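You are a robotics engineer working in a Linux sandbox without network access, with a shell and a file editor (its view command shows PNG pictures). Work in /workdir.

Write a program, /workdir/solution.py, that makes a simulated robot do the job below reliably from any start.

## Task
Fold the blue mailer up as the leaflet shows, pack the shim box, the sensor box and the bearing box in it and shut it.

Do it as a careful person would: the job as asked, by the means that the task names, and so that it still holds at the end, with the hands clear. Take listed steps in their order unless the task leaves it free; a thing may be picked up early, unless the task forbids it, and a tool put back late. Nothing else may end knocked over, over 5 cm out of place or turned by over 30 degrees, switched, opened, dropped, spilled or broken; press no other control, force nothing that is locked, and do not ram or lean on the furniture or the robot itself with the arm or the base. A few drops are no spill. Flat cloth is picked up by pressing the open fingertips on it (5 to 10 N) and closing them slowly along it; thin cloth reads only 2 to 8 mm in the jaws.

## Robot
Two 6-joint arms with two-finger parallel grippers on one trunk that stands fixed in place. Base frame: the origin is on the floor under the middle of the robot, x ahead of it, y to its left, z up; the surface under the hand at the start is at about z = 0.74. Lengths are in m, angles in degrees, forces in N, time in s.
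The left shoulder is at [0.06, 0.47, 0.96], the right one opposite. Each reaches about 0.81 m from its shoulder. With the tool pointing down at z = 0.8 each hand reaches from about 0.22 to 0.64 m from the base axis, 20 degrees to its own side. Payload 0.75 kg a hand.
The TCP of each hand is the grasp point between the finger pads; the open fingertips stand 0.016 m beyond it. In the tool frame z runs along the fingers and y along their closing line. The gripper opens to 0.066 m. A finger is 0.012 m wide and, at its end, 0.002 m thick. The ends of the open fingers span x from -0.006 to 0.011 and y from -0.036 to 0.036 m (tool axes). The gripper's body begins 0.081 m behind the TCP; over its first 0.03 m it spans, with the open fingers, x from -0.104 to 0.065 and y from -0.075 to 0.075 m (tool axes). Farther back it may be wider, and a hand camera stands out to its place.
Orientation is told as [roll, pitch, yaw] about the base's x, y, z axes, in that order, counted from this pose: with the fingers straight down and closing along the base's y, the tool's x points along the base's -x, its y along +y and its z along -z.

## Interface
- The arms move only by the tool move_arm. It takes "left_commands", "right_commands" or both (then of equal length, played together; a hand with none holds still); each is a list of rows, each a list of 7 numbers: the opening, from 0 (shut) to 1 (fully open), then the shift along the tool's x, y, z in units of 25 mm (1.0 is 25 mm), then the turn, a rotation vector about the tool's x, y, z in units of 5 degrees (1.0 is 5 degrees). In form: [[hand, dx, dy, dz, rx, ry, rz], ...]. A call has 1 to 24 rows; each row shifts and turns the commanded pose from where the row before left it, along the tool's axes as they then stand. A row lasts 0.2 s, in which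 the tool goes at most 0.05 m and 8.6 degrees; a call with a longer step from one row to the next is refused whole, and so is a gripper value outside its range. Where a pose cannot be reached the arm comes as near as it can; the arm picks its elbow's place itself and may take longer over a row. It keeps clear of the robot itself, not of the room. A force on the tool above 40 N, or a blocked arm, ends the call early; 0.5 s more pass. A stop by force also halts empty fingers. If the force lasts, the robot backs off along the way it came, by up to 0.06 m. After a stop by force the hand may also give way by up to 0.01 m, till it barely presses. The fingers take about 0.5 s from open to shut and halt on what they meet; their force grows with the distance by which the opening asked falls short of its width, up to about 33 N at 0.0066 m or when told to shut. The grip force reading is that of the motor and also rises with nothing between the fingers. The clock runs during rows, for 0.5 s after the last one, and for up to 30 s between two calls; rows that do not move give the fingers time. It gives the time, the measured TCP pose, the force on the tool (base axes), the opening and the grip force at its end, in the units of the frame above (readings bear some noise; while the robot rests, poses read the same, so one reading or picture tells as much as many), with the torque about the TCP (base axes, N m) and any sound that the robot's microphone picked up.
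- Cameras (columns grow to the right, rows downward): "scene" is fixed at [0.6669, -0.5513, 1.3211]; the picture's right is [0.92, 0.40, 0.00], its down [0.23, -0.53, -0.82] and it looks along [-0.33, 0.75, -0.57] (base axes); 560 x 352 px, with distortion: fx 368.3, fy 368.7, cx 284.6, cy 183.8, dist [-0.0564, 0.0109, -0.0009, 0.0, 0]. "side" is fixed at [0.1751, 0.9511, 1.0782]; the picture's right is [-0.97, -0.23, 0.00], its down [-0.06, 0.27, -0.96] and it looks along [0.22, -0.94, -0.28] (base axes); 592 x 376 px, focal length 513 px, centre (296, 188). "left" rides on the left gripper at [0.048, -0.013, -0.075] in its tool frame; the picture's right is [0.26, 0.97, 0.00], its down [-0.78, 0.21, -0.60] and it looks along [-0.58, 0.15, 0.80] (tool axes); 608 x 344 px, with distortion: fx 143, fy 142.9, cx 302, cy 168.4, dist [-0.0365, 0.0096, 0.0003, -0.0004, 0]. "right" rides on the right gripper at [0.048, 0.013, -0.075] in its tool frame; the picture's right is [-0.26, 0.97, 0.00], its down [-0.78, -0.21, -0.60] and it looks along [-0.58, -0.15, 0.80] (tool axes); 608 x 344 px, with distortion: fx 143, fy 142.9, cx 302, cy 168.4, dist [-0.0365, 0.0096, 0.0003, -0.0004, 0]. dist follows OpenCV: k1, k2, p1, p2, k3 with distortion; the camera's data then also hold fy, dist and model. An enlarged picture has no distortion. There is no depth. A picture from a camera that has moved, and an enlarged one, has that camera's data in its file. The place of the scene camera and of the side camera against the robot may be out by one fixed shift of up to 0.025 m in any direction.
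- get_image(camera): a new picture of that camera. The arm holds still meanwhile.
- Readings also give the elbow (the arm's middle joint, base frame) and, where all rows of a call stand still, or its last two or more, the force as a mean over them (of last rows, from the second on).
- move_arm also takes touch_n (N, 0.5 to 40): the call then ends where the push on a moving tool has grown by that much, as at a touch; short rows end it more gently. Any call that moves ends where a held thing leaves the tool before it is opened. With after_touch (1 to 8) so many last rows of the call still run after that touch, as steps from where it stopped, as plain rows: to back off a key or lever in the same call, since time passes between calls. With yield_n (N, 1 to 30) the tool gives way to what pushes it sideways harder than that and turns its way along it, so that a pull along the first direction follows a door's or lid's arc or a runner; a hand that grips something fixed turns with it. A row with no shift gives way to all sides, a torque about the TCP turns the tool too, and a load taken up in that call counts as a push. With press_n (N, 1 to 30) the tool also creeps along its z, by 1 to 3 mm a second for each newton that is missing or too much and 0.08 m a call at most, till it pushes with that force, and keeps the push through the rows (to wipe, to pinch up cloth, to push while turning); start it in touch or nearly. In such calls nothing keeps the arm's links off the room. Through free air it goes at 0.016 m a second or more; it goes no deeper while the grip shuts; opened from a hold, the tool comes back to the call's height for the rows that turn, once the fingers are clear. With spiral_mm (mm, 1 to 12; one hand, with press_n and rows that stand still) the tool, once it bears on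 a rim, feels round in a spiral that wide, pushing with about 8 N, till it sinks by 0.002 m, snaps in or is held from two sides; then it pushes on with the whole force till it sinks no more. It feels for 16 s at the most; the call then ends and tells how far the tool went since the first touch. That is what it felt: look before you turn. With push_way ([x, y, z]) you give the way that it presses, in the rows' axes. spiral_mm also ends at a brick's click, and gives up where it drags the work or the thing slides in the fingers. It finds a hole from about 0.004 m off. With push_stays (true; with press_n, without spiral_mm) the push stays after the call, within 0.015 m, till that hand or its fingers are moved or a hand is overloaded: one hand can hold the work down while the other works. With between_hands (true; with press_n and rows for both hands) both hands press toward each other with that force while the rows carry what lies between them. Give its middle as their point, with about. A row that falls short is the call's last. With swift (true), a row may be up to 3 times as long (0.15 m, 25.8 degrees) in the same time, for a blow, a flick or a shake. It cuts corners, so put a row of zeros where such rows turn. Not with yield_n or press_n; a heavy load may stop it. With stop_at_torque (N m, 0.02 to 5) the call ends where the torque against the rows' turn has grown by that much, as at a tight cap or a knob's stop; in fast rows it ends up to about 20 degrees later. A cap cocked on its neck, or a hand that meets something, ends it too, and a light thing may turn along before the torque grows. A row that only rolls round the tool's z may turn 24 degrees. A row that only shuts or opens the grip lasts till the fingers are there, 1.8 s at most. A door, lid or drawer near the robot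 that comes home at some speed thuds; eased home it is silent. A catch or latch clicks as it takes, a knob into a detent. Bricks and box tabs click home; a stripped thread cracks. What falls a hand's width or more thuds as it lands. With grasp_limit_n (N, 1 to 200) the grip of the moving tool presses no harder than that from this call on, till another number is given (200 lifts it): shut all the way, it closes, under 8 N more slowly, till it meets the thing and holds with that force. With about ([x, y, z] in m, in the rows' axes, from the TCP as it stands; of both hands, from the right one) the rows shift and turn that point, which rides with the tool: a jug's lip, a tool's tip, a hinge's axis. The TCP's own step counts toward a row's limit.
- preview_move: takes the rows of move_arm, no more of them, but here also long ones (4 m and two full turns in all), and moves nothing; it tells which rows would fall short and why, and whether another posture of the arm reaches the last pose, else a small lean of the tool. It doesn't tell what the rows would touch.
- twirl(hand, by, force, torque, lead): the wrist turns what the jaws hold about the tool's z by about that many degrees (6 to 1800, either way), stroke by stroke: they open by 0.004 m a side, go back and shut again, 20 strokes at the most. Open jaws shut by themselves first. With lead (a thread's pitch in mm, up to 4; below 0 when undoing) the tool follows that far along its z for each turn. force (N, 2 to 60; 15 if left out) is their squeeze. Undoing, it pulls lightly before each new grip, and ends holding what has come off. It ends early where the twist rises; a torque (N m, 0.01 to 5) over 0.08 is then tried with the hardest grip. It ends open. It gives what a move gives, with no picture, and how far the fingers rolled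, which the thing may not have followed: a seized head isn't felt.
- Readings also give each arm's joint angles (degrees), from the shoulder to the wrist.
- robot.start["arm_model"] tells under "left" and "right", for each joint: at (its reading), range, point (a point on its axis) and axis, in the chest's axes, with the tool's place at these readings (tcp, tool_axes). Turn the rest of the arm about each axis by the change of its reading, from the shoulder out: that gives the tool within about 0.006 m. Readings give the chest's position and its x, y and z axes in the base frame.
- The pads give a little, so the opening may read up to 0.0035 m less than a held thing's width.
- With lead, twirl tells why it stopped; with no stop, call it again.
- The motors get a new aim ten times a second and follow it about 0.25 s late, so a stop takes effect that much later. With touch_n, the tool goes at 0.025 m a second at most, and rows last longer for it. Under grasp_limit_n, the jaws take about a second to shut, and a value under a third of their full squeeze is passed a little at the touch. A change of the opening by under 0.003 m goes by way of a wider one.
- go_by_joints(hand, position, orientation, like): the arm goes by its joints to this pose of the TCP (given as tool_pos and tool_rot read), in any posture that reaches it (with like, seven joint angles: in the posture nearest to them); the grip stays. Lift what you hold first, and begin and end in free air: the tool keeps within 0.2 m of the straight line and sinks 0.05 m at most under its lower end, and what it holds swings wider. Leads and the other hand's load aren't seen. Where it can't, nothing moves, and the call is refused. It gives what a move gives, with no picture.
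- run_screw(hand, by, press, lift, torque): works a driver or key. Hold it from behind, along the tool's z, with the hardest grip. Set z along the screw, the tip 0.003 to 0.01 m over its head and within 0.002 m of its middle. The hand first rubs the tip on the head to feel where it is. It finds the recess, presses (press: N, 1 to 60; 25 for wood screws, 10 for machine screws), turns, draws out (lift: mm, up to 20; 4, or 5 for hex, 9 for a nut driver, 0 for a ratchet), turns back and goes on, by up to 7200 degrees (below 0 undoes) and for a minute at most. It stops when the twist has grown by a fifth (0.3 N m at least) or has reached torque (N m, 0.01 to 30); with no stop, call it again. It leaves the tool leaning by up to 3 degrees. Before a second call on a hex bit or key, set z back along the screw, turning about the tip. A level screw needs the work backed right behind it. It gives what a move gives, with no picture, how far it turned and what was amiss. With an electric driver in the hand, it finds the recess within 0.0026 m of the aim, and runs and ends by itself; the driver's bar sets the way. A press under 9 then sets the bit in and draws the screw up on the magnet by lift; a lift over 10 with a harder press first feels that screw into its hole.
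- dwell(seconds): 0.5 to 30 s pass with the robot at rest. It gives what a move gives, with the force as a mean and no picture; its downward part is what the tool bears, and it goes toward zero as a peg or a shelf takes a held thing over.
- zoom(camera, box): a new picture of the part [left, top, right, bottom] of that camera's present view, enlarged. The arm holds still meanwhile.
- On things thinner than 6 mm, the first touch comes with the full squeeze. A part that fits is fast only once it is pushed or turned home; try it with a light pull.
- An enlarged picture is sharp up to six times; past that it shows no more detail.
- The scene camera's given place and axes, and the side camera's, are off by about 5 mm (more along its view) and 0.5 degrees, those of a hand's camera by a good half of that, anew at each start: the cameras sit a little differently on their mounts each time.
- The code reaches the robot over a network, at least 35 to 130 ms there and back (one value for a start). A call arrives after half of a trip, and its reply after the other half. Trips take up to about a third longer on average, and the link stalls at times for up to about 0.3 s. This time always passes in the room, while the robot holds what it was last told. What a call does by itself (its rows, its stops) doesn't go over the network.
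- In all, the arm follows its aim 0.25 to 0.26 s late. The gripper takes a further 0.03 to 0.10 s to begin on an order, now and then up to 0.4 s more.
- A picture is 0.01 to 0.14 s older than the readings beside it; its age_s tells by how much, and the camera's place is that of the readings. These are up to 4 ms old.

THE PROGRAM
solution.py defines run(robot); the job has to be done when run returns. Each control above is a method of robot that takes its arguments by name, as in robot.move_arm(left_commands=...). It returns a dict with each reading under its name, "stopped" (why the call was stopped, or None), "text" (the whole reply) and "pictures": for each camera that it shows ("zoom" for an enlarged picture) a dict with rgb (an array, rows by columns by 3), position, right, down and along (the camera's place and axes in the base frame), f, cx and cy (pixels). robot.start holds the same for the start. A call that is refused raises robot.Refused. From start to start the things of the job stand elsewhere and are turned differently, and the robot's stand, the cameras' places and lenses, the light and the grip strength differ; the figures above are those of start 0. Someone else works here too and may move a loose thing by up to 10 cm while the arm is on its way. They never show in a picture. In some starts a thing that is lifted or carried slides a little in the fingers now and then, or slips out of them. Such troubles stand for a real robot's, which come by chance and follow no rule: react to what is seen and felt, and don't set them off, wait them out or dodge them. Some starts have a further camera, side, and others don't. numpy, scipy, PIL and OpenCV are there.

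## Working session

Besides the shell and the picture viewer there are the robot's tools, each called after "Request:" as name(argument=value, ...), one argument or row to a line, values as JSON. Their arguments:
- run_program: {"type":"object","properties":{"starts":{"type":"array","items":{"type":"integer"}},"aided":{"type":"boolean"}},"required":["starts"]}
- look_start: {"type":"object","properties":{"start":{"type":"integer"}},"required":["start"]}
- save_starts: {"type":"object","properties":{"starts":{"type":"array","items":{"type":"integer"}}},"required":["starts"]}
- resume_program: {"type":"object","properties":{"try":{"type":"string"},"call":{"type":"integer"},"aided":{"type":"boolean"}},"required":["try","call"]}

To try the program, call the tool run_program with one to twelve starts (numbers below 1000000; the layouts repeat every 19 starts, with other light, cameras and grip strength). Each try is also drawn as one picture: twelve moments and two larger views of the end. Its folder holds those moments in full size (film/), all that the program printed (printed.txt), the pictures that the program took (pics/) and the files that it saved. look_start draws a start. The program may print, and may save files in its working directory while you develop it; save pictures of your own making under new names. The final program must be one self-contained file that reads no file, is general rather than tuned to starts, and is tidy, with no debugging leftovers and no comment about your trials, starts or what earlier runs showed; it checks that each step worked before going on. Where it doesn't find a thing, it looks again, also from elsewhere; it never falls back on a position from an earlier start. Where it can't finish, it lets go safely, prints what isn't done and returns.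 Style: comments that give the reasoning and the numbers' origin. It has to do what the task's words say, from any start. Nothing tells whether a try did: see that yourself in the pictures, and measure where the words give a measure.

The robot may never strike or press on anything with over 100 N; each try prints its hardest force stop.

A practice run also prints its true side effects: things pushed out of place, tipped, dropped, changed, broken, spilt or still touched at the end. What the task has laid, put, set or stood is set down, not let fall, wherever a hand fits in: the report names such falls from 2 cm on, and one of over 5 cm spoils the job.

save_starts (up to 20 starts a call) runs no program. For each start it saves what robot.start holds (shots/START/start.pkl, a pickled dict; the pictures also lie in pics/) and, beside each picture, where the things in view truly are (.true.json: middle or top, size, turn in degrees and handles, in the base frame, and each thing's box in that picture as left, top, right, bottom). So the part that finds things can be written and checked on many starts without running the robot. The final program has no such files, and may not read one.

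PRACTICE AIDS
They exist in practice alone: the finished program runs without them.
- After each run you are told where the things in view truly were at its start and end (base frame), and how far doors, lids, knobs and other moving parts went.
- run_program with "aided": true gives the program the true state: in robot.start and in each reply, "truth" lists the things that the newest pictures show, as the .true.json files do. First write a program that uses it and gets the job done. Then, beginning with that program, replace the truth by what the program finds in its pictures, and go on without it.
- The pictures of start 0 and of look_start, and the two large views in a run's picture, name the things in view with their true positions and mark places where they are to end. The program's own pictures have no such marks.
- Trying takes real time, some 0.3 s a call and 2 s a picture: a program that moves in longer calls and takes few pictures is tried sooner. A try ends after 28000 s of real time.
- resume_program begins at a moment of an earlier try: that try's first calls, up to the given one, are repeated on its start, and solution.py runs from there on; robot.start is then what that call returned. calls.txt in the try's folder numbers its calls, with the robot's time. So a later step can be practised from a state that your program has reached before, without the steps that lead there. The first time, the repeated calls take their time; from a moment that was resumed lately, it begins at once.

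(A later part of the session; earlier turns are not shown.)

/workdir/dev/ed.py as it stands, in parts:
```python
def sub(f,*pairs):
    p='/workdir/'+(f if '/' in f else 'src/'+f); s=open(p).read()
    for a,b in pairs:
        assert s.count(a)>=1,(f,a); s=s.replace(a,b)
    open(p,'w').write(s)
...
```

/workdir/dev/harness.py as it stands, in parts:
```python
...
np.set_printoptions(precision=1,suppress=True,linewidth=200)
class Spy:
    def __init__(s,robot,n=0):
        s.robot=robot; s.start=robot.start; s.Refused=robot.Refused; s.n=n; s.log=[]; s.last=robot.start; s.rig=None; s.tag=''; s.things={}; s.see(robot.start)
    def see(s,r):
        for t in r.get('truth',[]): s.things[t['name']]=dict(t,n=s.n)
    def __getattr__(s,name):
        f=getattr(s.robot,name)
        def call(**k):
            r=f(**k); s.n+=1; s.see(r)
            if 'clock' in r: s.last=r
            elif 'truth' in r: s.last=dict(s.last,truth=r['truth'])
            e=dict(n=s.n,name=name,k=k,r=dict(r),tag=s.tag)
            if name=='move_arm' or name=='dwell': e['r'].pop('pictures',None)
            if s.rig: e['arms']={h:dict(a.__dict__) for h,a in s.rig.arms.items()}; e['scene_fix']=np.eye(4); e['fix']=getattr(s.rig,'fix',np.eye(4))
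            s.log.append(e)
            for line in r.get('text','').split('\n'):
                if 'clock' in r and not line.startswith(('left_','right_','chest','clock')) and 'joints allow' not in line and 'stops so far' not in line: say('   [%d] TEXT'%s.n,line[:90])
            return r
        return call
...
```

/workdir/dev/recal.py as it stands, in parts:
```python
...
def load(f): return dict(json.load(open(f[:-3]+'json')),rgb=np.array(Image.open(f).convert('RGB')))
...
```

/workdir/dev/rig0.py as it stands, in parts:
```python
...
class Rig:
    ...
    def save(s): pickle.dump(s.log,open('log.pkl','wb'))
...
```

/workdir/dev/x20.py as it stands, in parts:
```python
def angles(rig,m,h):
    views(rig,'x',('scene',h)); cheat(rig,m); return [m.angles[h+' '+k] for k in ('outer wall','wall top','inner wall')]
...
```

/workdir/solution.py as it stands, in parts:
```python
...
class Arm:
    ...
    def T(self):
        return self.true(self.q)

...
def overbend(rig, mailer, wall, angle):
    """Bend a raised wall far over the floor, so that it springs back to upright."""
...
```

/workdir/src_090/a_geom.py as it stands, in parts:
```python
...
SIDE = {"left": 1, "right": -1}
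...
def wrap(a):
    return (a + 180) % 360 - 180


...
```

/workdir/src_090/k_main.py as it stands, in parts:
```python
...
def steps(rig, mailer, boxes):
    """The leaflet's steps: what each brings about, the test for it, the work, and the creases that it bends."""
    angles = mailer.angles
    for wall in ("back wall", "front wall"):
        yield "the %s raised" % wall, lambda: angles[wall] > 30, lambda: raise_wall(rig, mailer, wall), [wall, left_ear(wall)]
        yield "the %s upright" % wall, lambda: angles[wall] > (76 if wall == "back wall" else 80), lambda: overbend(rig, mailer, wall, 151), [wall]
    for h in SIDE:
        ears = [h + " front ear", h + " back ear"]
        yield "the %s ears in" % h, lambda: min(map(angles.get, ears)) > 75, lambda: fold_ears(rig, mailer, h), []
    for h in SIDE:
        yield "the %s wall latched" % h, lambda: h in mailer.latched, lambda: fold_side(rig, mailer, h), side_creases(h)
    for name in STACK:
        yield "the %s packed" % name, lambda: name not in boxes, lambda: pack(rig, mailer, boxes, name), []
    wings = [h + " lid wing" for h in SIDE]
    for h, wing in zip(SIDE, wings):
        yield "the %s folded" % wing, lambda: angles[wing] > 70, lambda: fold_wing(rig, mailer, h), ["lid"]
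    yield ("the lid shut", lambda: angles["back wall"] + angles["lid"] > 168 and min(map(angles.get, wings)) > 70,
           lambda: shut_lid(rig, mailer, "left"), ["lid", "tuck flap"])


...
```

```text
truly, at the end (base frame, m): blue mailer middle [0.397, 0.013, 0.741], turned -92.0 degrees; shim box middle [0.404, 0.013, 0.751], turned -2.0 degrees; blue mailer inside top [0.401, 0.013, 0.743], turned -92.0 degrees; sensor box middle [0.389, 0.014, 0.767], turned -92.0 degrees; bearing box middle [0.392, 0.015, 0.784], turned 178.0 degrees; blue mailer left wall top middle [0.401, 0.103, 0.815], turned to 80.7 degrees (shut 90.0, open 0.0); blue mailer left front ear middle [0.366, 0.105, 0.779], turned to 89.7 degrees (shut 90.0, open 0.0); blue mailer right wall top middle [0.393, -0.077, 0.815], turned to 82.3 degrees (shut 90.0, open 0.0); blue mailer left outer wall middle [0.401, 0.107, 0.778], turned to 89.7 degrees (shut 90.0, open 0.0); blue mailer left inner wall middle [0.401, 0.099, 0.78], turned to 98.7 degrees (shut 90.0, open 0.0); blue mailer left lid wing middle [0.405, 0.089, 0.786], turned to 102.0 degrees (shut 90.0, open 0.0); blue mailer right front ear middle [0.358, -0.075, 0.779], turned to 89.8 degrees (shut 90.0, open 0.0); blue mailer left back ear middle [0.433, 0.102, 0.777], turned to 89.5 degrees (shut 90.0, open 0.0); blue mailer right outer wall middle [0.393, -0.08, 0.778], turned to 89.7 degrees (shut 90.0, open 0.0); blue mailer right inner wall middle [0.394, -0.073, 0.779], turned to 97.1 degrees (shut 90.0, open 0.0); blue mailer right lid wing middle [0.398, -0.063, 0.786], turned to 101.9 degrees (shut 90.0, open 0.0)
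truly, parts that move: blue mailer right back ear turns from 90 (shut) to 0 (open) degrees: 0 at the start, -20.2 to 172 on the way, 89.5 at the end; blue mailer right lid wing turns from 90 (shut) to 0 (open) degrees: 0 at the start, -0.4 to 172 on the way, 101.9 at the end; blue mailer right outer wall turns from 90 (shut) to 0 (open) degrees: -0 at the start, -0 to 90.8 on the way, 89.7 at the end; blue mailer left lid wing turns from 90 (shut) to 0 (open) degrees: 0 at the start, -11.8 to 172 on the way, 102 at the end; blue mailer back wall turns from 90 (shut) to 0 (open) degrees: -0 at the start, -0 to 149.6 on the way, 89 at the end; blue mailer left back ear turns from 90 (shut) to 0 (open) degrees: 0 at the start, -34.2 to 172 on the way, 89.5 at the end; blue mailer right wall top turns from 90 (shut) to 0 (open) degrees: 0 at the start, -1.1 to 98.7 on the way, 82.3 at the end; blue mailer lid turns from 90 (shut) to 0 (open) degrees: -0 at the start, -34.6 to 93.4 on the way, 93.4 at the end
Done: the back wall raised
Done: the back wall upright
Done: the front wall raised
Done: the front wall upright
Done: the left ears in
Done: the right ears in
Done: the left wall latched
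Done: the right wall latched
Done: the shim box packed
Done: the sensor box packed
Done: the bearing box packed
Done: the left lid wing folded
Done: the right lid wing folded
Done: the lid shut

start 79: the program ran to its end; ended at 1250 s after 700 calls; force stops 1, the hardest at 40 N; side effects: none; picture: runs/090_start79/film.png
truly, at the start (base frame, m): blue mailer middle [0.298, 0.039, 0.741], turned -104.0 degrees; shim box middle [0.271, 0.462, 0.748], turned -147.0 degrees; blue mailer inside top [0.301, 0.038, 0.743], turned -104.0 degrees; sensor box middle [0.504, 0.224, 0.748], turned -7.0 degrees; bearing box middle [0.38, -0.288, 0.748], turned 25.0 degrees; blue mailer left inner wall middle [0.349, 0.242, 0.741], turned to 0.0 degrees (shut 90.0, open 0.0); blue mailer left wall top middle [0.339, 0.204, 0.741], turned to 0.0 degrees (shut 90.0, open 0.0); blue mailer left outer wall middle [0.329, 0.165, 0.741], turned to -0.0 degrees (shut 90.0, open 0.0); blue mailer right outer wall middle [0.266, -0.087, 0.741], turned to -0.0 degrees (shut 90.0, open 0.0); blue mailer left back ear middle [0.415, 0.128, 0.741], turned to 0.0 degrees (shut 90.0, open 0.0); blue mailer right back ear middle [0.358, -0.095, 0.741], turned to 0.0 degrees (shut 90.0, open 0.0); blue mailer back wall middle [0.388, 0.016, 0.741], turned to -0.0 degrees (shut 90.0, open 0.0); blue mailer right front ear middle [0.18, -0.05, 0.741], turned to -0.0 degrees (shut 90.0, open 0.0); blue mailer right wall top middle [0.256, -0.126, 0.741], turned to 0.0 degrees (shut 90.0, open 0.0); blue mailer front wall middle [0.208, 0.062, 0.741], turned to -0.0 degrees (shut 90.0, open 0.0); blue mailer right inner wall middle [0.246, -0.164, 0.741], turned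 to 0.0 degrees (shut 90.0, open 0.0)
truly, at the end (base frame, m): blue mailer middle [0.406, 0.002, 0.741], turned -95.0 degrees; shim box middle [0.408, -0.001, 0.751], turned -6.0 degrees; blue mailer inside top [0.41, 0.002, 0.743], turned -95.0 degrees; sensor box middle [0.402, 0.001, 0.767], turned 85.0 degrees; bearing box middle [0.402, 0.005, 0.784], turned 175.0 degrees; blue mailer right wall top middle [0.398, -0.087, 0.815], turned to 82.0 degrees (shut 90.0, open 0.0); blue mailer left wall top middle [0.415, 0.092, 0.815], turned to 80.4 degrees (shut 90.0, open 0.0); blue mailer left front ear middle [0.379, 0.095, 0.779], turned to 89.7 degrees (shut 90.0, open 0.0); blue mailer right front ear middle [0.363, -0.084, 0.779], turned to 89.8 degrees (shut 90.0, open 0.0); blue mailer right outer wall middle [0.398, -0.091, 0.778], turned to 89.7 degrees (shut 90.0, open 0.0); blue mailer left outer wall middle [0.415, 0.096, 0.778], turned to 89.7 degrees (shut 90.0, open 0.0); blue mailer right inner wall middle [0.399, -0.084, 0.78], turned to 97.4 degrees (shut 90.0, open 0.0); blue mailer left inner wall middle [0.414, 0.088, 0.78], turned to 99.0 degrees (shut 90.0, open 0.0); blue mailer right lid wing middle [0.404, -0.074, 0.786], turned to 102.0 degrees (shut 90.0, open 0.0); blue mailer right back ear middle [0.43, -0.09, 0.777], turned to 89.5 degrees (shut 90.0, open 0.0); blue mailer left lid wing middle [0.418, 0.078, 0.786], turned to 102.0 degrees (shut 90.0, open 0.0)
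truly, parts that move: blue mailer left inner wall turns from 90 (shut) to 0 (open) degrees: 0 at the start, -0.1 to 110.7 on the way, 99 at the end; blue mailer left wall top turns from 90 (shut) to 0 (open) degrees: 0 at the start, -1.3 to 98.6 on the way, 80.4 at the end; blue mailer left outer wall turns from 90 (shut) to 0 (open) degrees: -0 at the start, -0 to 90.7 on the way, 89.7 at the end; blue mailer right outer wall turns from 90 (shut) to 0 (open) degrees: -0 at the start, -0 to 90.8 on the way, 89.7 at the end; blue mailer left back ear turns from 90 (shut) to 0 (open) degrees: 0 at the start, -31.8 to 172 on the way, 89.5 at the end; blue mailer right back ear turns from 90 (shut) to 0 (open) degrees: 0 at the start, -19.2 to 172 on the way, 89.5 at the end; blue mailer back wall turns from 90 (shut) to 0 (open) degrees: -0 at the start, -0 to 149.3 on the way, 88.8 at the end; blue mailer right front ear turns from 90 (shut) to 0 (open) degrees: -0 at the start, -35.1 to 172 on the way, 89.8 at the end
Done: the back wall raised
Done: the back wall upright
Done: the front wall raised
Done: the front wall upright
Done: the left ears in
Done: the right ears in
Done: the left wall latched
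Done: the right wall latched
Done: the shim box packed
Done: the sensor box packed
Done: the bearing box packed
Done: the left lid wing folded
Done: the right lid wing folded
Done: the lid shut

start 80: the program ran to its end; ended at 1426 s after 772 calls; force stops 1, the hardest at 40 N; side effects: none; picture: runs/090_start80/film.png
truly, at the start (base frame, m): blue mailer middle [0.326, 0.052, 0.741], turned -102.0 degrees; shim box middle [0.288, 0.431, 0.748], turned 56.0 degrees; blue mailer inside top [0.33, 0.052, 0.743], turned -102.0 degrees; sensor box middle [0.512, 0.355, 0.748], turned 133.0 degrees; bearing box middle [0.477, -0.179, 0.748], turned 53.0 degrees; blue mailer right outer wall middle [0.3, -0.075, 0.741], turned to -0.0 degrees (shut 90.0, open 0.0); blue mailer right front ear middle [0.213, -0.042, 0.741], turned to -0.0 degrees (shut 90.0, open 0.0); blue mailer front wall middle [0.235, 0.071, 0.741], turned to -0.0 degrees (shut 90.0, open 0.0); blue mailer left inner wall middle [0.368, 0.257, 0.741], turned to 0.0 degrees (shut 90.0, open 0.0); blue mailer right wall top middle [0.291, -0.114, 0.741], turned to 0.0 degrees (shut 90.0, open 0.0); blue mailer right back ear middle [0.392, -0.079, 0.741], turned to 0.0 degrees (shut 90.0, open 0.0); blue mailer back wall middle [0.417, 0.033, 0.741], turned to -0.0 degrees (shut 90.0, open 0.0); blue mailer left wall top middle [0.36, 0.219, 0.741], turned to 0.0 degrees (shut 90.0, open 0.0); blue mailer right inner wall middle [0.283, -0.152, 0.741], turned to 0.0 degrees (shut 90.0, open 0.0); blue mailer left outer wall middle [0.352, 0.18, 0.741], turned to -0.0 degrees (shut 90.0, open 0.0); blue mailer left front ear middle [0.259, 0.184, 0.741], turned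 to -0.0 degrees (shut 90.0, open 0.0)
truly, at the end (base frame, m): blue mailer middle [0.438, 0.013, 0.741], turned -88.0 degrees; shim box middle [0.442, 0.012, 0.751], turned -177.0 degrees; blue mailer inside top [0.442, 0.013, 0.743], turned -88.0 degrees; sensor box middle [0.43, 0.009, 0.767], turned -87.0 degrees; bearing box middle [0.424, 0.014, 0.784], turned -178.0 degrees; blue mailer left wall top middle [0.436, 0.103, 0.815], turned to 80.5 degrees (shut 90.0, open 0.0); blue mailer left front ear middle [0.4, 0.102, 0.779], turned to 89.9 degrees (shut 90.0, open 0.0); blue mailer left outer wall middle [0.435, 0.107, 0.778], turned to 89.7 degrees (shut 90.0, open 0.0); blue mailer left inner wall middle [0.436, 0.1, 0.78], turned to 98.9 degrees (shut 90.0, open 0.0); blue mailer right wall top middle [0.441, -0.077, 0.815], turned to 80.8 degrees (shut 90.0, open 0.0); blue mailer left lid wing middle [0.438, 0.09, 0.786], turned to 102.0 degrees (shut 90.0, open 0.0); blue mailer right front ear middle [0.406, -0.078, 0.779], turned to 89.9 degrees (shut 90.0, open 0.0); blue mailer left back ear middle [0.466, 0.104, 0.776], turned to 89.5 degrees (shut 90.0, open 0.0); blue mailer right outer wall middle [0.442, -0.08, 0.778], turned to 89.7 degrees (shut 90.0, open 0.0); blue mailer right inner wall middle [0.441, -0.073, 0.78], turned to 98.5 degrees (shut 90.0, open 0.0); blue mailer right lid wing middle [0.443, -0.063, 0.786], turned to 102.0 degrees (shut 90.0, open 0.0)
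truly, parts that move: blue mailer right outer wall turns from 90 (shut) to 0 (open) degrees: -0 at the start, -0.1 to 90.7 on the way, 89.7 at the end; blue mailer right front ear turns from 90 (shut) to 0 (open) degrees: -0 at the start, -34.7 to 172 on the way, 89.9 at the end; blue mailer front wall turns from 90 (shut) to 0 (open) degrees: -0 at the start, -0 to 148.7 on the way, 82.9 at the end; blue mailer left inner wall turns from 90 (shut) to 0 (open) degrees: 0 at the start, -0.1 to 110.5 on the way, 98.9 at the end; blue mailer right wall top turns from 90 (shut) to 0 (open) degrees: 0 at the start, -1 to 89.8 on the way, 80.8 at the end; blue mailer right back ear turns from 90 (shut) to 0 (open) degrees: 0 at the start, -16.8 to 172 on the way, 89.5 at the end; blue mailer back wall turns from 90 (shut) to 0 (open) degrees: -0 at the start, -0 to 148.5 on the way, 90.7 at the end; blue mailer left wall top turns from 90 (shut) to 0 (open) degrees: 0 at the start, -1.4 to 95 on the way, 80.5 at the end
Done: the back wall raised
Done: the back wall upright
Done: the front wall raised
Done: the front wall upright
Done: the left ears in
Done: the right ears in
Done: the left wall latched
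Done: the right wall latched
Done: the shim box packed
Done: the sensor box packed
Done: the bearing box packed
Done: the left lid wing folded
Done: the right lid wing folded
On the way to the lid shut: the tuck flap will not go in
Done: the lid shut
```

```bash
cd /workdir; cmp solution.py runs/090_start71/solution.py && echo same; ls runs/090_start80/film | tail -5; python3 - <<'E'
from PIL import Image
print(Image.open('runs/090_start80/film.png').size)
E
ls runs/090_start80/pics | tail -8
```

```text
same
07_650s.png
08_792s.png
09_974s.png
10_1203s.png
11_1426s.png
(1280, 1000)
795_left.json
795_left.png
796_right.json
796_right.png
822_left.json
822_left.png
823_right.json
823_right.png
```

View /workdir/runs/090_start80/film.png

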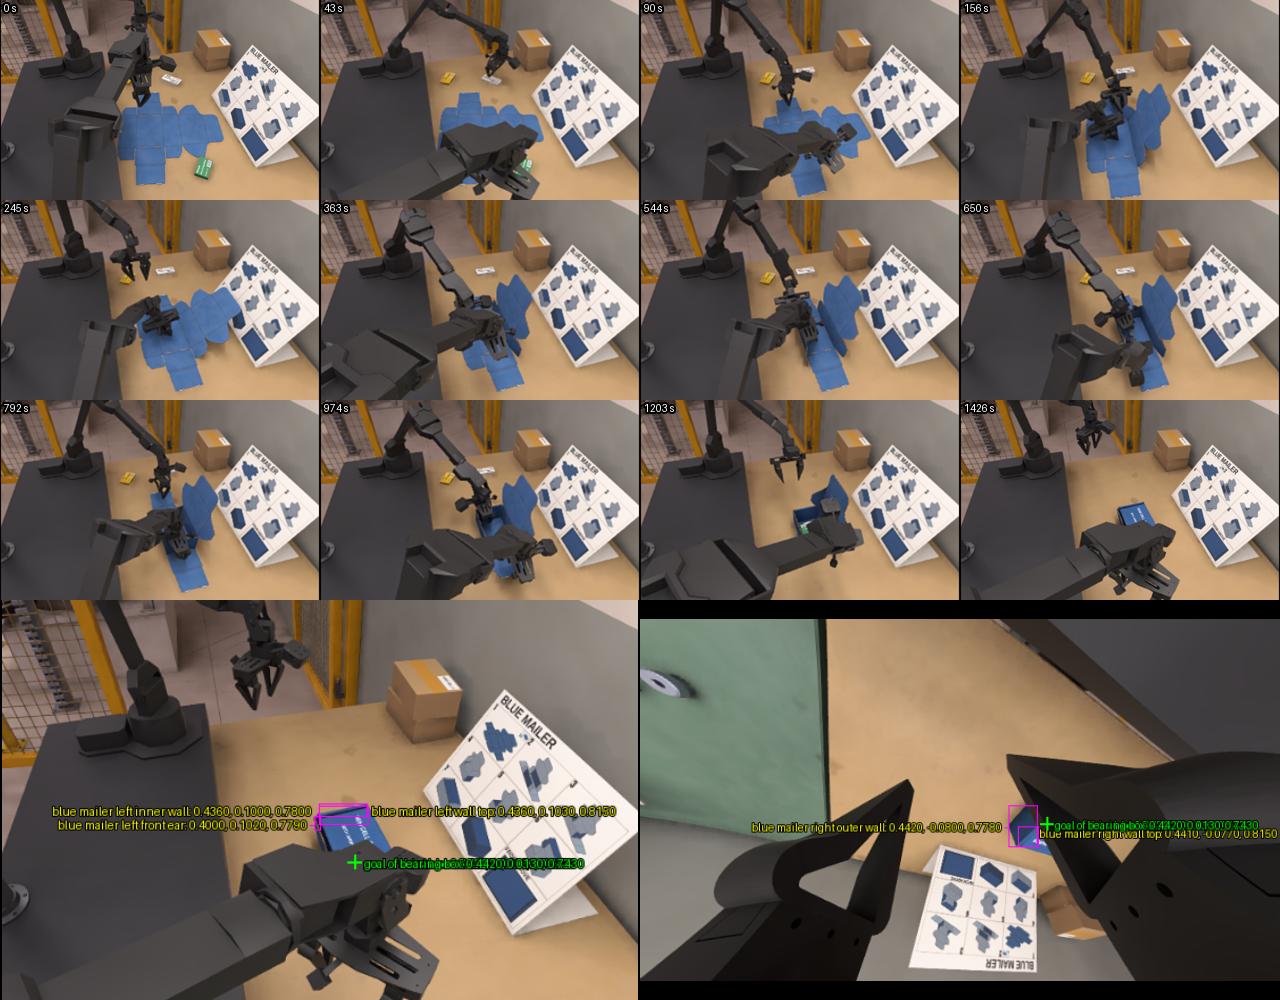

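```bash
cd /workdir; python3 - <<'E'
import glob,json,numpy as np
from PIL import Image,ImageDraw
ends={71:(.396,.011),72:(.398,.013),73:(.391,.011),74:(.404,.012),75:(.406,.015),76:(.394,.012),77:(.402,.010),78:(.397,.013),79:(.406,.002),80:(.438,.013)}
W=300; sheet=Image.new('RGB',(W*5,W*4))
for i,(s,(x,y)) in enumerate(ends.items()):
    for j,h in enumerate(('left','right')):
        f=sorted(glob.glob(f'runs/090_start{s}/pics/*_{h}.png'))[-1]; c=json.load(open(f[:-4]+'.json'))
        d=np.array([x,y,.79])-c['position']; z=d@c['along']; u=c['cx']+c['f']*(d@c['right'])/z; v=c['cy']+c['f']*(d@c['down'])/z; r=c['f']*.13/z
        im=Image.open(f).convert('RGB').crop((u-r,v-r,u+r,v+r)).resize((W,W),Image.LANCZOS)
        im=Image.fromarray((255*(np.array(im)/255.)**.7).astype('uint8')); ImageDraw.Draw(im).text((4,4),f'{s} {f[-13:-4]}',fill='red')
        sheet.paste(im,(W*(i%5),W*(2*(i//5)+j)))
sheet.save('dev/ends_090.png')
E
tail -n 4 runs/090_start80/calls.txt | cut -c1-120; cat src/j_lid.py
```

```text
769 1417.4 s move_arm
770 1419.0 s move_arm
771 1422.0 s move_arm
772 1425.8 s move_arm


# ---------------------------------------------------------------- the lid

def fold_wing(rig, mailer, h):
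    """The lid would give way before the wing does, so the other hand holds it upright by the tuck flap,
    40 mm deep in its jaws."""
    other, upright = OTHER[h], {"back wall": 88, "lid": 0, "tuck flap": 0}
    out = SIDE[other] * mailer.T[:3, 1]

    def grip():
        frame = mailer.frame("tuck flap")
        return placed(from_side(other, frame, -25), at(frame, (239.3 + 22, 38 * SIDE[other], CARD / 2)))
    rig.travel({other: (grip() @ pose(p=-90 * Z), 56)})
    rig.move({other: [grip()]}, 90)
    mailer.angles.update(upright)
    rig.move({other: [(grip(), 0)] + [grip()] * 2}, 30, 15, free=False, squeeze=200)
    trace(rig, "holding %.1f" % rig[other].gap)
    if rig[other].gap < 1:
        raise GiveUp("the tuck flap is not in the jaws")
    overfold(rig, mailer, h, h + " lid wing", from_side(h, mailer.frame("lid"), -20), 190, 52, {"lid": 6})
    trace(rig, "folded")
    rig.move({other: [(grip(), 40), grip(), grip() @ pose(p=-90 * Z)]}, 90, free=False, least=0.4)


def shut_lid(rig, mailer, h):
    """One hand pinches the tuck flap by its side edge, folds it and swings the lid down in one roll, till
    the flap's end is inside the front wall. That would tip the mailer, so the other hand holds a side wall
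    down; then it takes the lid over before it can spring back, and presses it shut. The flap is not
    overbent: its spring against the wall is what keeps the lid down."""
    other, out = OTHER[h], SIDE[h] * mailer.T[:3, 1]

    def pinch(back, lid, fold):
        frame = mailer.frame("tuck flap", {"back wall": back, "lid": lid, "tuck flap": fold})
        return placed(from_side(h, frame, 10), at(frame, (239.3 + 23, 70.5 * SIDE[h], CARD / 2)))

    def press(lid):
        frame = mailer.frame("lid", {"back wall": 90, "lid": lid})
        return placed(mailer.tool(other, -70, 25, -70), at(frame, (222, 15 * SIDE[other], 0)))
    back, lid, fold = (mailer.angles[name] for name in ("back wall", "lid", "tuck flap"))
    start, end = pinch(back, lid, fold), pinch(90, 66, 98)
    rest = placed(mailer.tool(other, -90, 50, -180), at(mailer.T, (20, 90 * SIDE[other], 77.5)))
    rig.travel({h: (pose(p=60 * out) @ start, 50), other: (pose(p=30 * Z - 30 * out) @ rest, 0)})
    rig.hold({other: rest}, 12)
    rig.move({h: [start]}, 80)
    rig.settle(h)
    rig.move({h: [(start, 0)] * 3}, free=False, squeeze=200)
    trace(rig, "pinched %.1f" % rig[h].gap)
    if rig[h].gap < 1:
        raise GiveUp("the tuck flap is not in the jaws")
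    rig.move({h: [pinch(*np.maximum(row, (min(back, 86), min(lid, 35), fold))) for row in (
        (86, -2, 20), (86, 3, 40), (86, 8, 60), (86, 14, 80), (86, 24, 98), (86, 36, 108))]}, 40, 25, free=False)
    for more in (0, 3, 6):
        rig.move({h: [pinch(86 - more, 44 + more, 111 + more)]}, 40, 25, free=False)
        rig.wait(5)
        trace(rig, "ready")
        rig.move({h: [pinch(86 - more, 57 + more, 111 + more), pinch(87, 64, 108), pinch(90, 66, 103)]}, 40, 25, free=False)
        trace(rig, "entered")
        # If the flap's end has landed on the front wall, the hand is held up by 20 mm or more.
        if rig[h].off < 10:
            break
    else:
        raise GiveUp("the tuck flap will not go in")
    mailer.angles.update({"back wall": 90, "lid": 66, "tuck flap": 98})
    rig.let_up(other, by=15)
    rig.travel({other: (pose(p=40 * Z - 130 * out) @ press(60), 0)})
    rig.move({other: [pose(p=25 * Z) @ press(60), press(60)]}, 100)
    rig.move({other: [press(66.5)]}, 30, free=False)
    trace(rig, "taken over")
    rig.move({h: [end, (end, 10), end, end, pose(p=30 * out) @ end, pose(p=90 * out + 30 * Z) @ end]}, 60, free=False)
    trace(rig, "let go")
    rig.move({other: [(press(a), 0, -5 * Z) for a in (76, 84, 91)]}, 25, free=False)
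    rig.wait(10)
    trace(rig, "pressed")
    # A lid that does not go down, or a mailer that has tipped, keeps the finger 13 mm or more from its aim.
    if rig[other].off > 9:
        raise GiveUp("the lid does not go down")
    rig.let_up(other, by=60)
    mailer.angles.update({"lid": 90, "tuck flap": 85})
```

View /workdir/dev/ends_090.png

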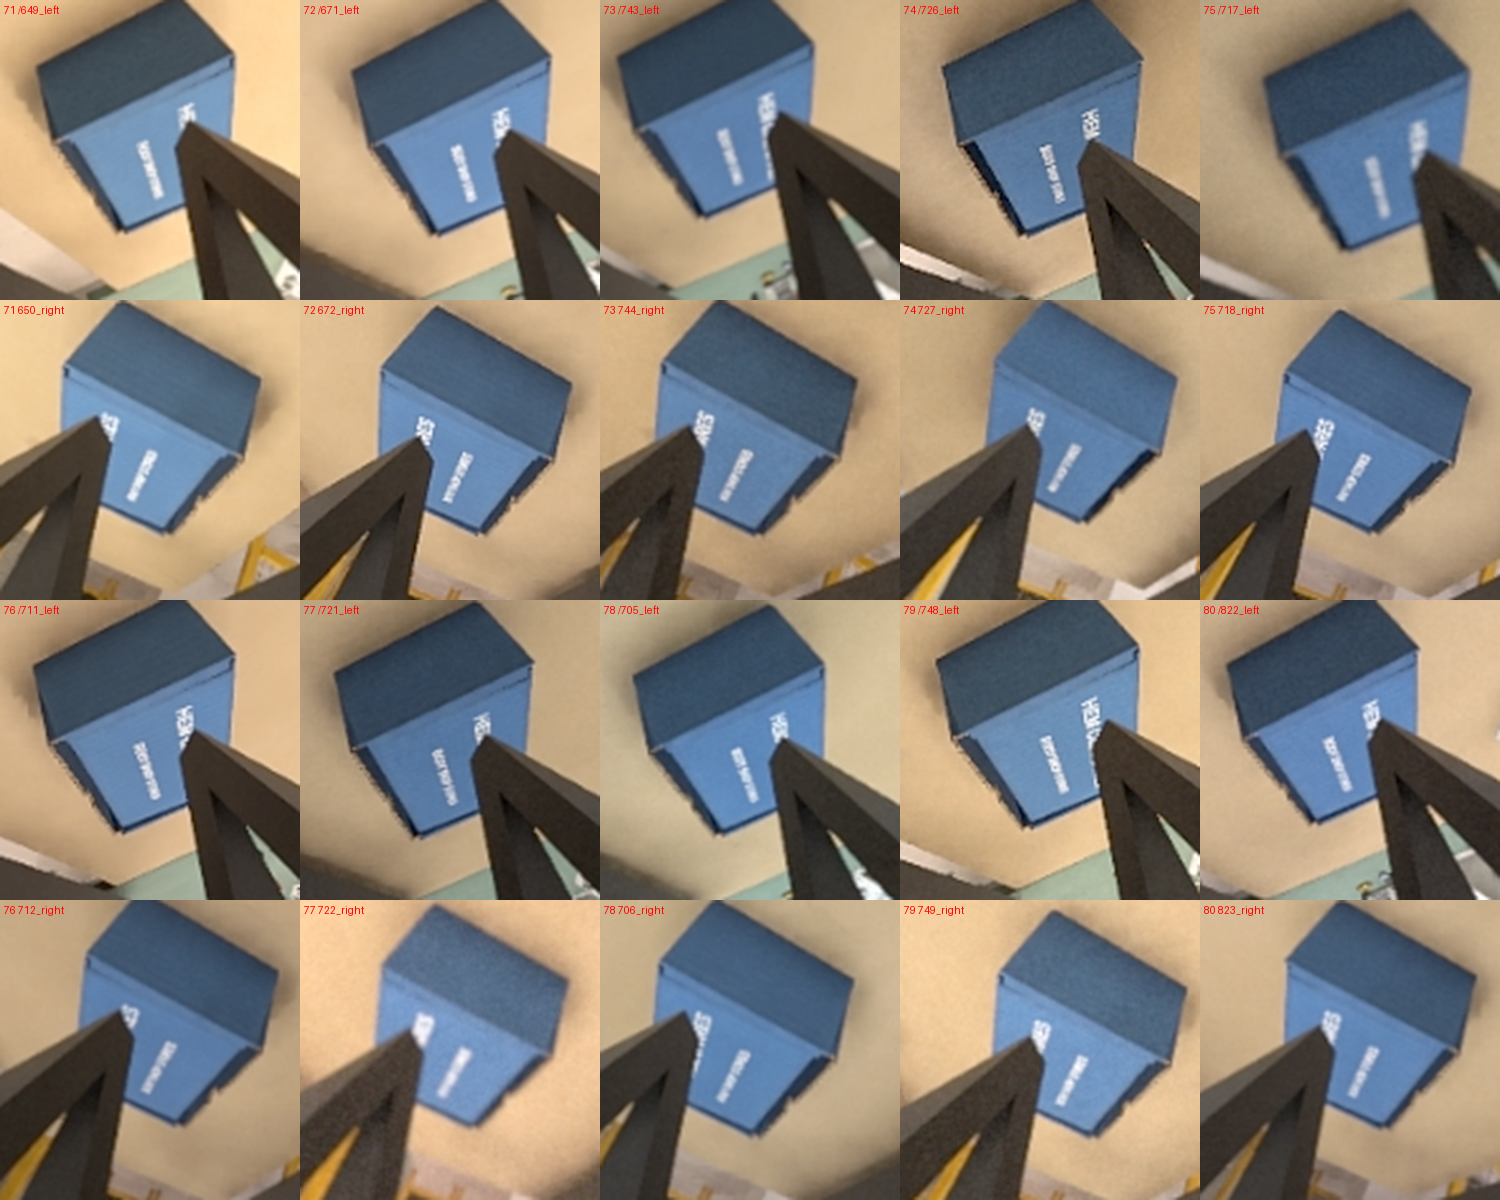

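```bash
cd /workdir; grep -nE "open\(|pickle|truth|trace|note\(|stage\(|mishap\(|begun\(|/workdir|TODO|debug|import " solution.py; echo ---; grep -niE "\b(trial|trials|tried|earlier|runs?|starts?|practice|experiment|measured|observed|was seen|were seen)\b" solution.py | grep -E '#|"""|^\S+\s+[A-Za-z]+ [a-z]+ [a-z]+ ' | cut -c1-170; echo ---; python3 - <<'E'
import ast,re
s=open('solution.py').read(); t=ast.parse(s)
names=[n.name for n in ast.walk(t) if isinstance(n,(ast.FunctionDef,ast.ClassDef))]+[x.id for n in t.body if isinstance(n,ast.Assign) for tg in n.targets for x in ast.walk(tg) if isinstance(x,ast.Name)]
print('unused:',[n for n in set(names) if len(re.findall(r'\b%s\b'%n,s))<2]); print('longest line',max(map(len,s.split('\n'))))
E
head -20 solution.py; grep -n "print(" solution.py | cut -c1-150; for s in 73 79 80; do grep -v "move_arm$\|get_image\|dwell$" runs/090_start$s/calls.txt | head -5; done
```

```text
8:import re
10:import cv2
11:import numpy as np
12:from scipy.ndimage import map_coordinates
13:from scipy.optimize import least_squares
---
102:# From robot.start["arm_model"] with all joints turned back to zero: the arm then stands
279:# left. Its left half's outline was measured in a rectified, enlarged picture.
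528:        # A crease that may not have done what it was meant to is tried all the way round.
637:        # At the start the arm hangs about 6 mm under a command that points straight down.
904:    """How much room a hand has at T and above it, in its joints and round its body; under 6 it is not to be tried."""
1018:    and beyond these bounds the wrists run out of reach."""
1631:    """Whether the table shows where the box's top was measured."""
1898:    """Each step is tried till the pictures show it done, four times at the most."""
---
unused: ['wrap', '__getitem__']
longest line 147
"""Folds the blue mailer as its leaflet shows, packs the three boxes in it and shuts it.

The hands' cameras first measure the flat blank, which also calibrates both arms against it. From then on a
model of the card, its place and the angle of each crease, is fitted to their pictures after every step, and
a step is done again until the fit shows it done. The card springs back, so each crease is bent past its
angle and held there, while the other hand keeps the mailer down.
"""
import re

import cv2
import numpy as np
from scipy.ndimage import map_coordinates
from scipy.optimize import least_squares

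# All lengths are in mm and all angles in degrees; the robot's metres are converted on the way in.
SIDE = {"left": 1, "right": -1}
OTHER = {"left": "right", "right": "left"}
TABLE = 740.0
X, Y, Z = np.eye(3)

1861:            print("Looking for the blank:", trouble)
1912:                print("On the way to %s: %s" % (what, trouble))
1915:        print("Done:", what)
1928:        print("The mailer is not packed and shut: %s. Only the steps named above are done." % trouble)
1932:        print("The hands could not be drawn back:", trouble)
```

```bash
cd /workdir; grep -n "slipped" -B22 -A6 src/i_pack.py | cut -c1-150 | head -70; python3 - <<'E'
from PIL import Image
sheet=Image.new('RGB',(1280,1200))
for i,s in enumerate((73,76,77)):
    im=Image.open(f'runs/090_start{s}/film.png').convert('RGB')
    sheet.paste(im.crop((0,400,1280,600)),(0,400*i))
    sheet.paste(im.crop((0,600,1280,1000)).resize((640,200)),(0,400*i+200))
sheet.save('dev/slips_090.png')
E
```

```text
110-    if not has_left(rig.look(h), name, box):
111-        rig.move({h: [T]}, 40, free=False)
112-        # A finger that lands on the box stays 12 mm high.
113-        if rig[h].off < 7:
114-            rig.move({h: [(T, 0)]}, squeeze=GRIP)
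115-            if holds(rig, h, name):
116-                rig.move({h: [pose(p=24 * Z) @ T]}, 60)
117-    trace(rig, "picked gap %.1f" % rig[h].gap)
118-    if holds(rig, h, name):
119-        return True
120-    rig.move({h: [(rig[h].aim, min(rig[h].gap + 12, FULL_GAP)), pose(p=45 * Z) @ T]}, 80, free=False, least=0.6, squeeze=200)
121-    return False
122-
123-
124-def set_down(rig, h, name, T):
125-    arm = rig[h]
126-    if holds(rig, h, name):
127-        rig.move({h: [pose(p=10 * Z) @ T]}, 70)
128-        rig.settle(h, within=1.5)
129-        rig.move({h: [pose(p=-1.5 * Z) @ T]}, 20, free=False)
130-    trace(rig, "set gap %.1f" % arm.gap)
131-    if not holds(rig, h, name):
132:        raise GiveUp("the %s has slipped out of the jaws" % name)
133-    arm.from_here()
134-    rig.move({h: [(arm.aim, BOXES[name][0][1] + 12)] * 3}, free=False, squeeze=200)
135-
136-
137-def in_the_way(mailer, name, box):
138-    """Whether a box at this place could meet the blank as it slides to the work place, or a hand that works
--
181-    x, y, _ = grid[cv2.morphologyEx(np.uint8(seen), cv2.MORPH_OPEN, np.ones((3, 3))) > 0].T
182-    # A box's top shows 1400 square mm of its colour or more; the label on the box under it, up to 400.
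183-    trace(rig, "inside %d %s" % (4 * len(x), len(x) and (x.min(), x.max(), y.min(), y.max())))
184-    if 4 * len(x) < 800:
185-        return False
186-    if x.min() < -54 or np.abs(y).max() > 72:
187-        middle = at(mailer.T, (x.mean(), y.mean(), top + 1))
188-        coax(rig, h, placed(rig[h].aim[:3, :3], middle), at(mailer.T, (0, 0, top + 1)) - middle)
189-    return True
190-
191-
192-def pack(rig, mailer, boxes, name):
193-    x, turn, z, tilt = STACK[name]
194-
195-    def way_in(h):
196-        """The tool beside the mailer, over it and at the box's place in the stack."""
197-        goal = mailer.T @ pose(rot(SIDE[h] * turn * Z), (x, 0, z)) @ grip_on(tilt)
198-        over = pose(p=(97 - z) * Z - 8 * mailer.T[:3, 0]) @ goal
199-        if turn:
200-            over = turn_about(over[:3, 3], -6 * mailer.T[:3, 1]) @ over
201-        return pose(p=mailer.T[:3, :3] @ (-40, 170 * SIDE[h], 0)) @ over, over, goal
202-    if boxes[name] is None:
203:        # It has slipped on the way, and may have fallen in.
204-        side, over, _ = way_in("left")
205-        rig.travel({"left": (side, FULL_GAP)})
206-        rig.move({"left": [over]})
207-        if lies_inside(rig, mailer, "left", name):
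208-            del boxes[name]
209-        rig.move({"left": [over, side]})
```

View /workdir/dev/slips_090.png

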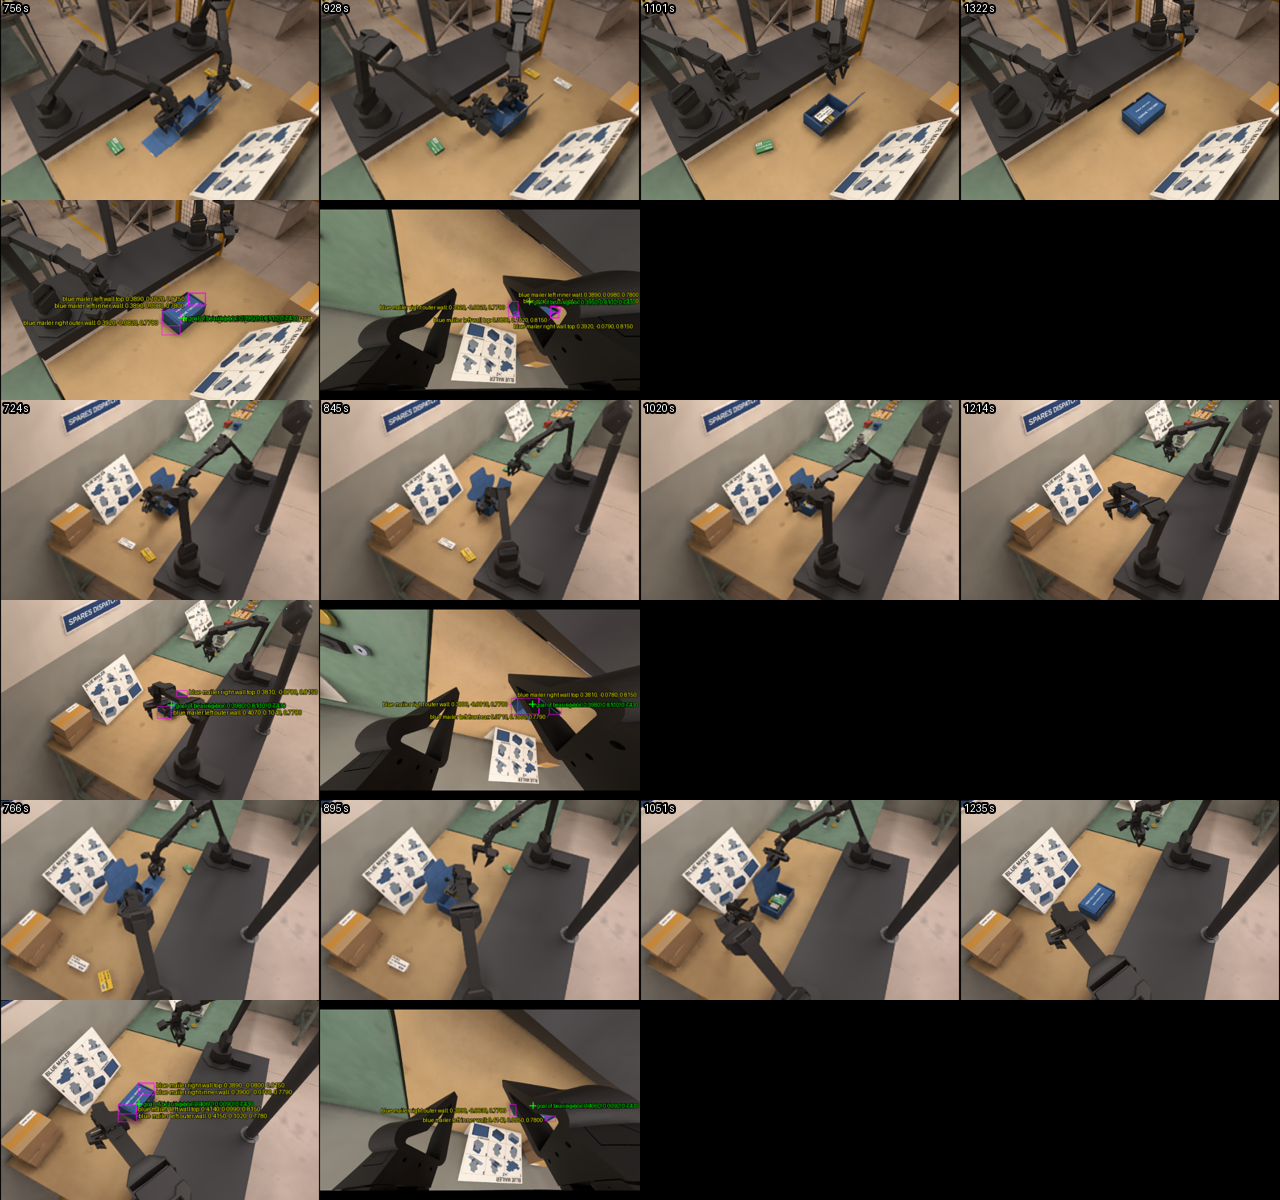

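```bash
cd /workdir; grep -n -A3 "^def wrap" src/*.py; awk 'length>132{print FILENAME":"FNR": "length}' src/*.py; python3 - <<'E'
import ast
t=ast.parse(open('solution.py').read())
for f in ast.walk(t):
    if isinstance(f,ast.FunctionDef):
        st={n.id for n in ast.walk(f) if isinstance(n,ast.Name) and isinstance(n.ctx,ast.Store)}|{a.arg for a in f.args.args}
        ld={n.id for n in ast.walk(f) if isinstance(n,ast.Name) and isinstance(n.ctx,ast.Load)}
        u=st-ld-{'_','self'}
        if u: print(f.name,u)
E
```

```text
src/a_geom.py:44:def wrap(a):
src/a_geom.py-45-    return (a + 180) % 360 - 180
src/a_geom.py-46-
src/a_geom.py-47-
src/c_shape.py:128: 133
src/k_main.py:53: 147
fold_wing {'out'}
```

```bash
cd /workdir/dev; python3 - <<'E'
from ed import *
sub('a_geom.py',('''def wrap(a):
    return (a + 180) % 360 - 180


''',''))
sub('j_lid.py',('''    out = SIDE[other] * mailer.T[:3, 1]

    def grip():''','''
    def grip():'''))
sub('k_main.py',('''        yield "the %s upright" % wall, lambda: angles[wall] > (76 if wall == "back wall" else 80), lambda: overbend(rig, mailer, wall, 151), [wall]
''','''        yield ("the %s upright" % wall, lambda: angles[wall] > (76 if wall == "back wall" else 80),
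               lambda: overbend(rig, mailer, wall, 151), [wall])
'''))
E
cd ..; sed -i 's/^class Spy:/def wrap(a): return (a+180)%360-180\nclass Spy:/' dev/harness.py; ./build.sh dev/full.py | tail -3 | cut -c1-60; ./final.sh; diff v/solution_090.py solution.py; cp solution.py v/solution_091.py
```

```text
Done: the lid shut
DONE
dry: 1047 s shift_blank:991 l tip+1/Lbe -3,tip+1/Lwing -3,ti
 1928 13842 95834 solution.py
44,47d43
< def wrap(a):
<     return (a + 180) % 360 - 180
< 
< 
1767d1762
<     out = SIDE[other] * mailer.T[:3, 1]
1882c1877,1878
<         yield "the %s upright" % wall, lambda: angles[wall] > (76 if wall == "back wall" else 80), lambda: overbend(rig, mailer, wall, 151), [wall]
---
>         yield ("the %s upright" % wall, lambda: angles[wall] > (76 if wall == "back wall" else 80),
>                lambda: overbend(rig, mailer, wall, 151), [wall])
```

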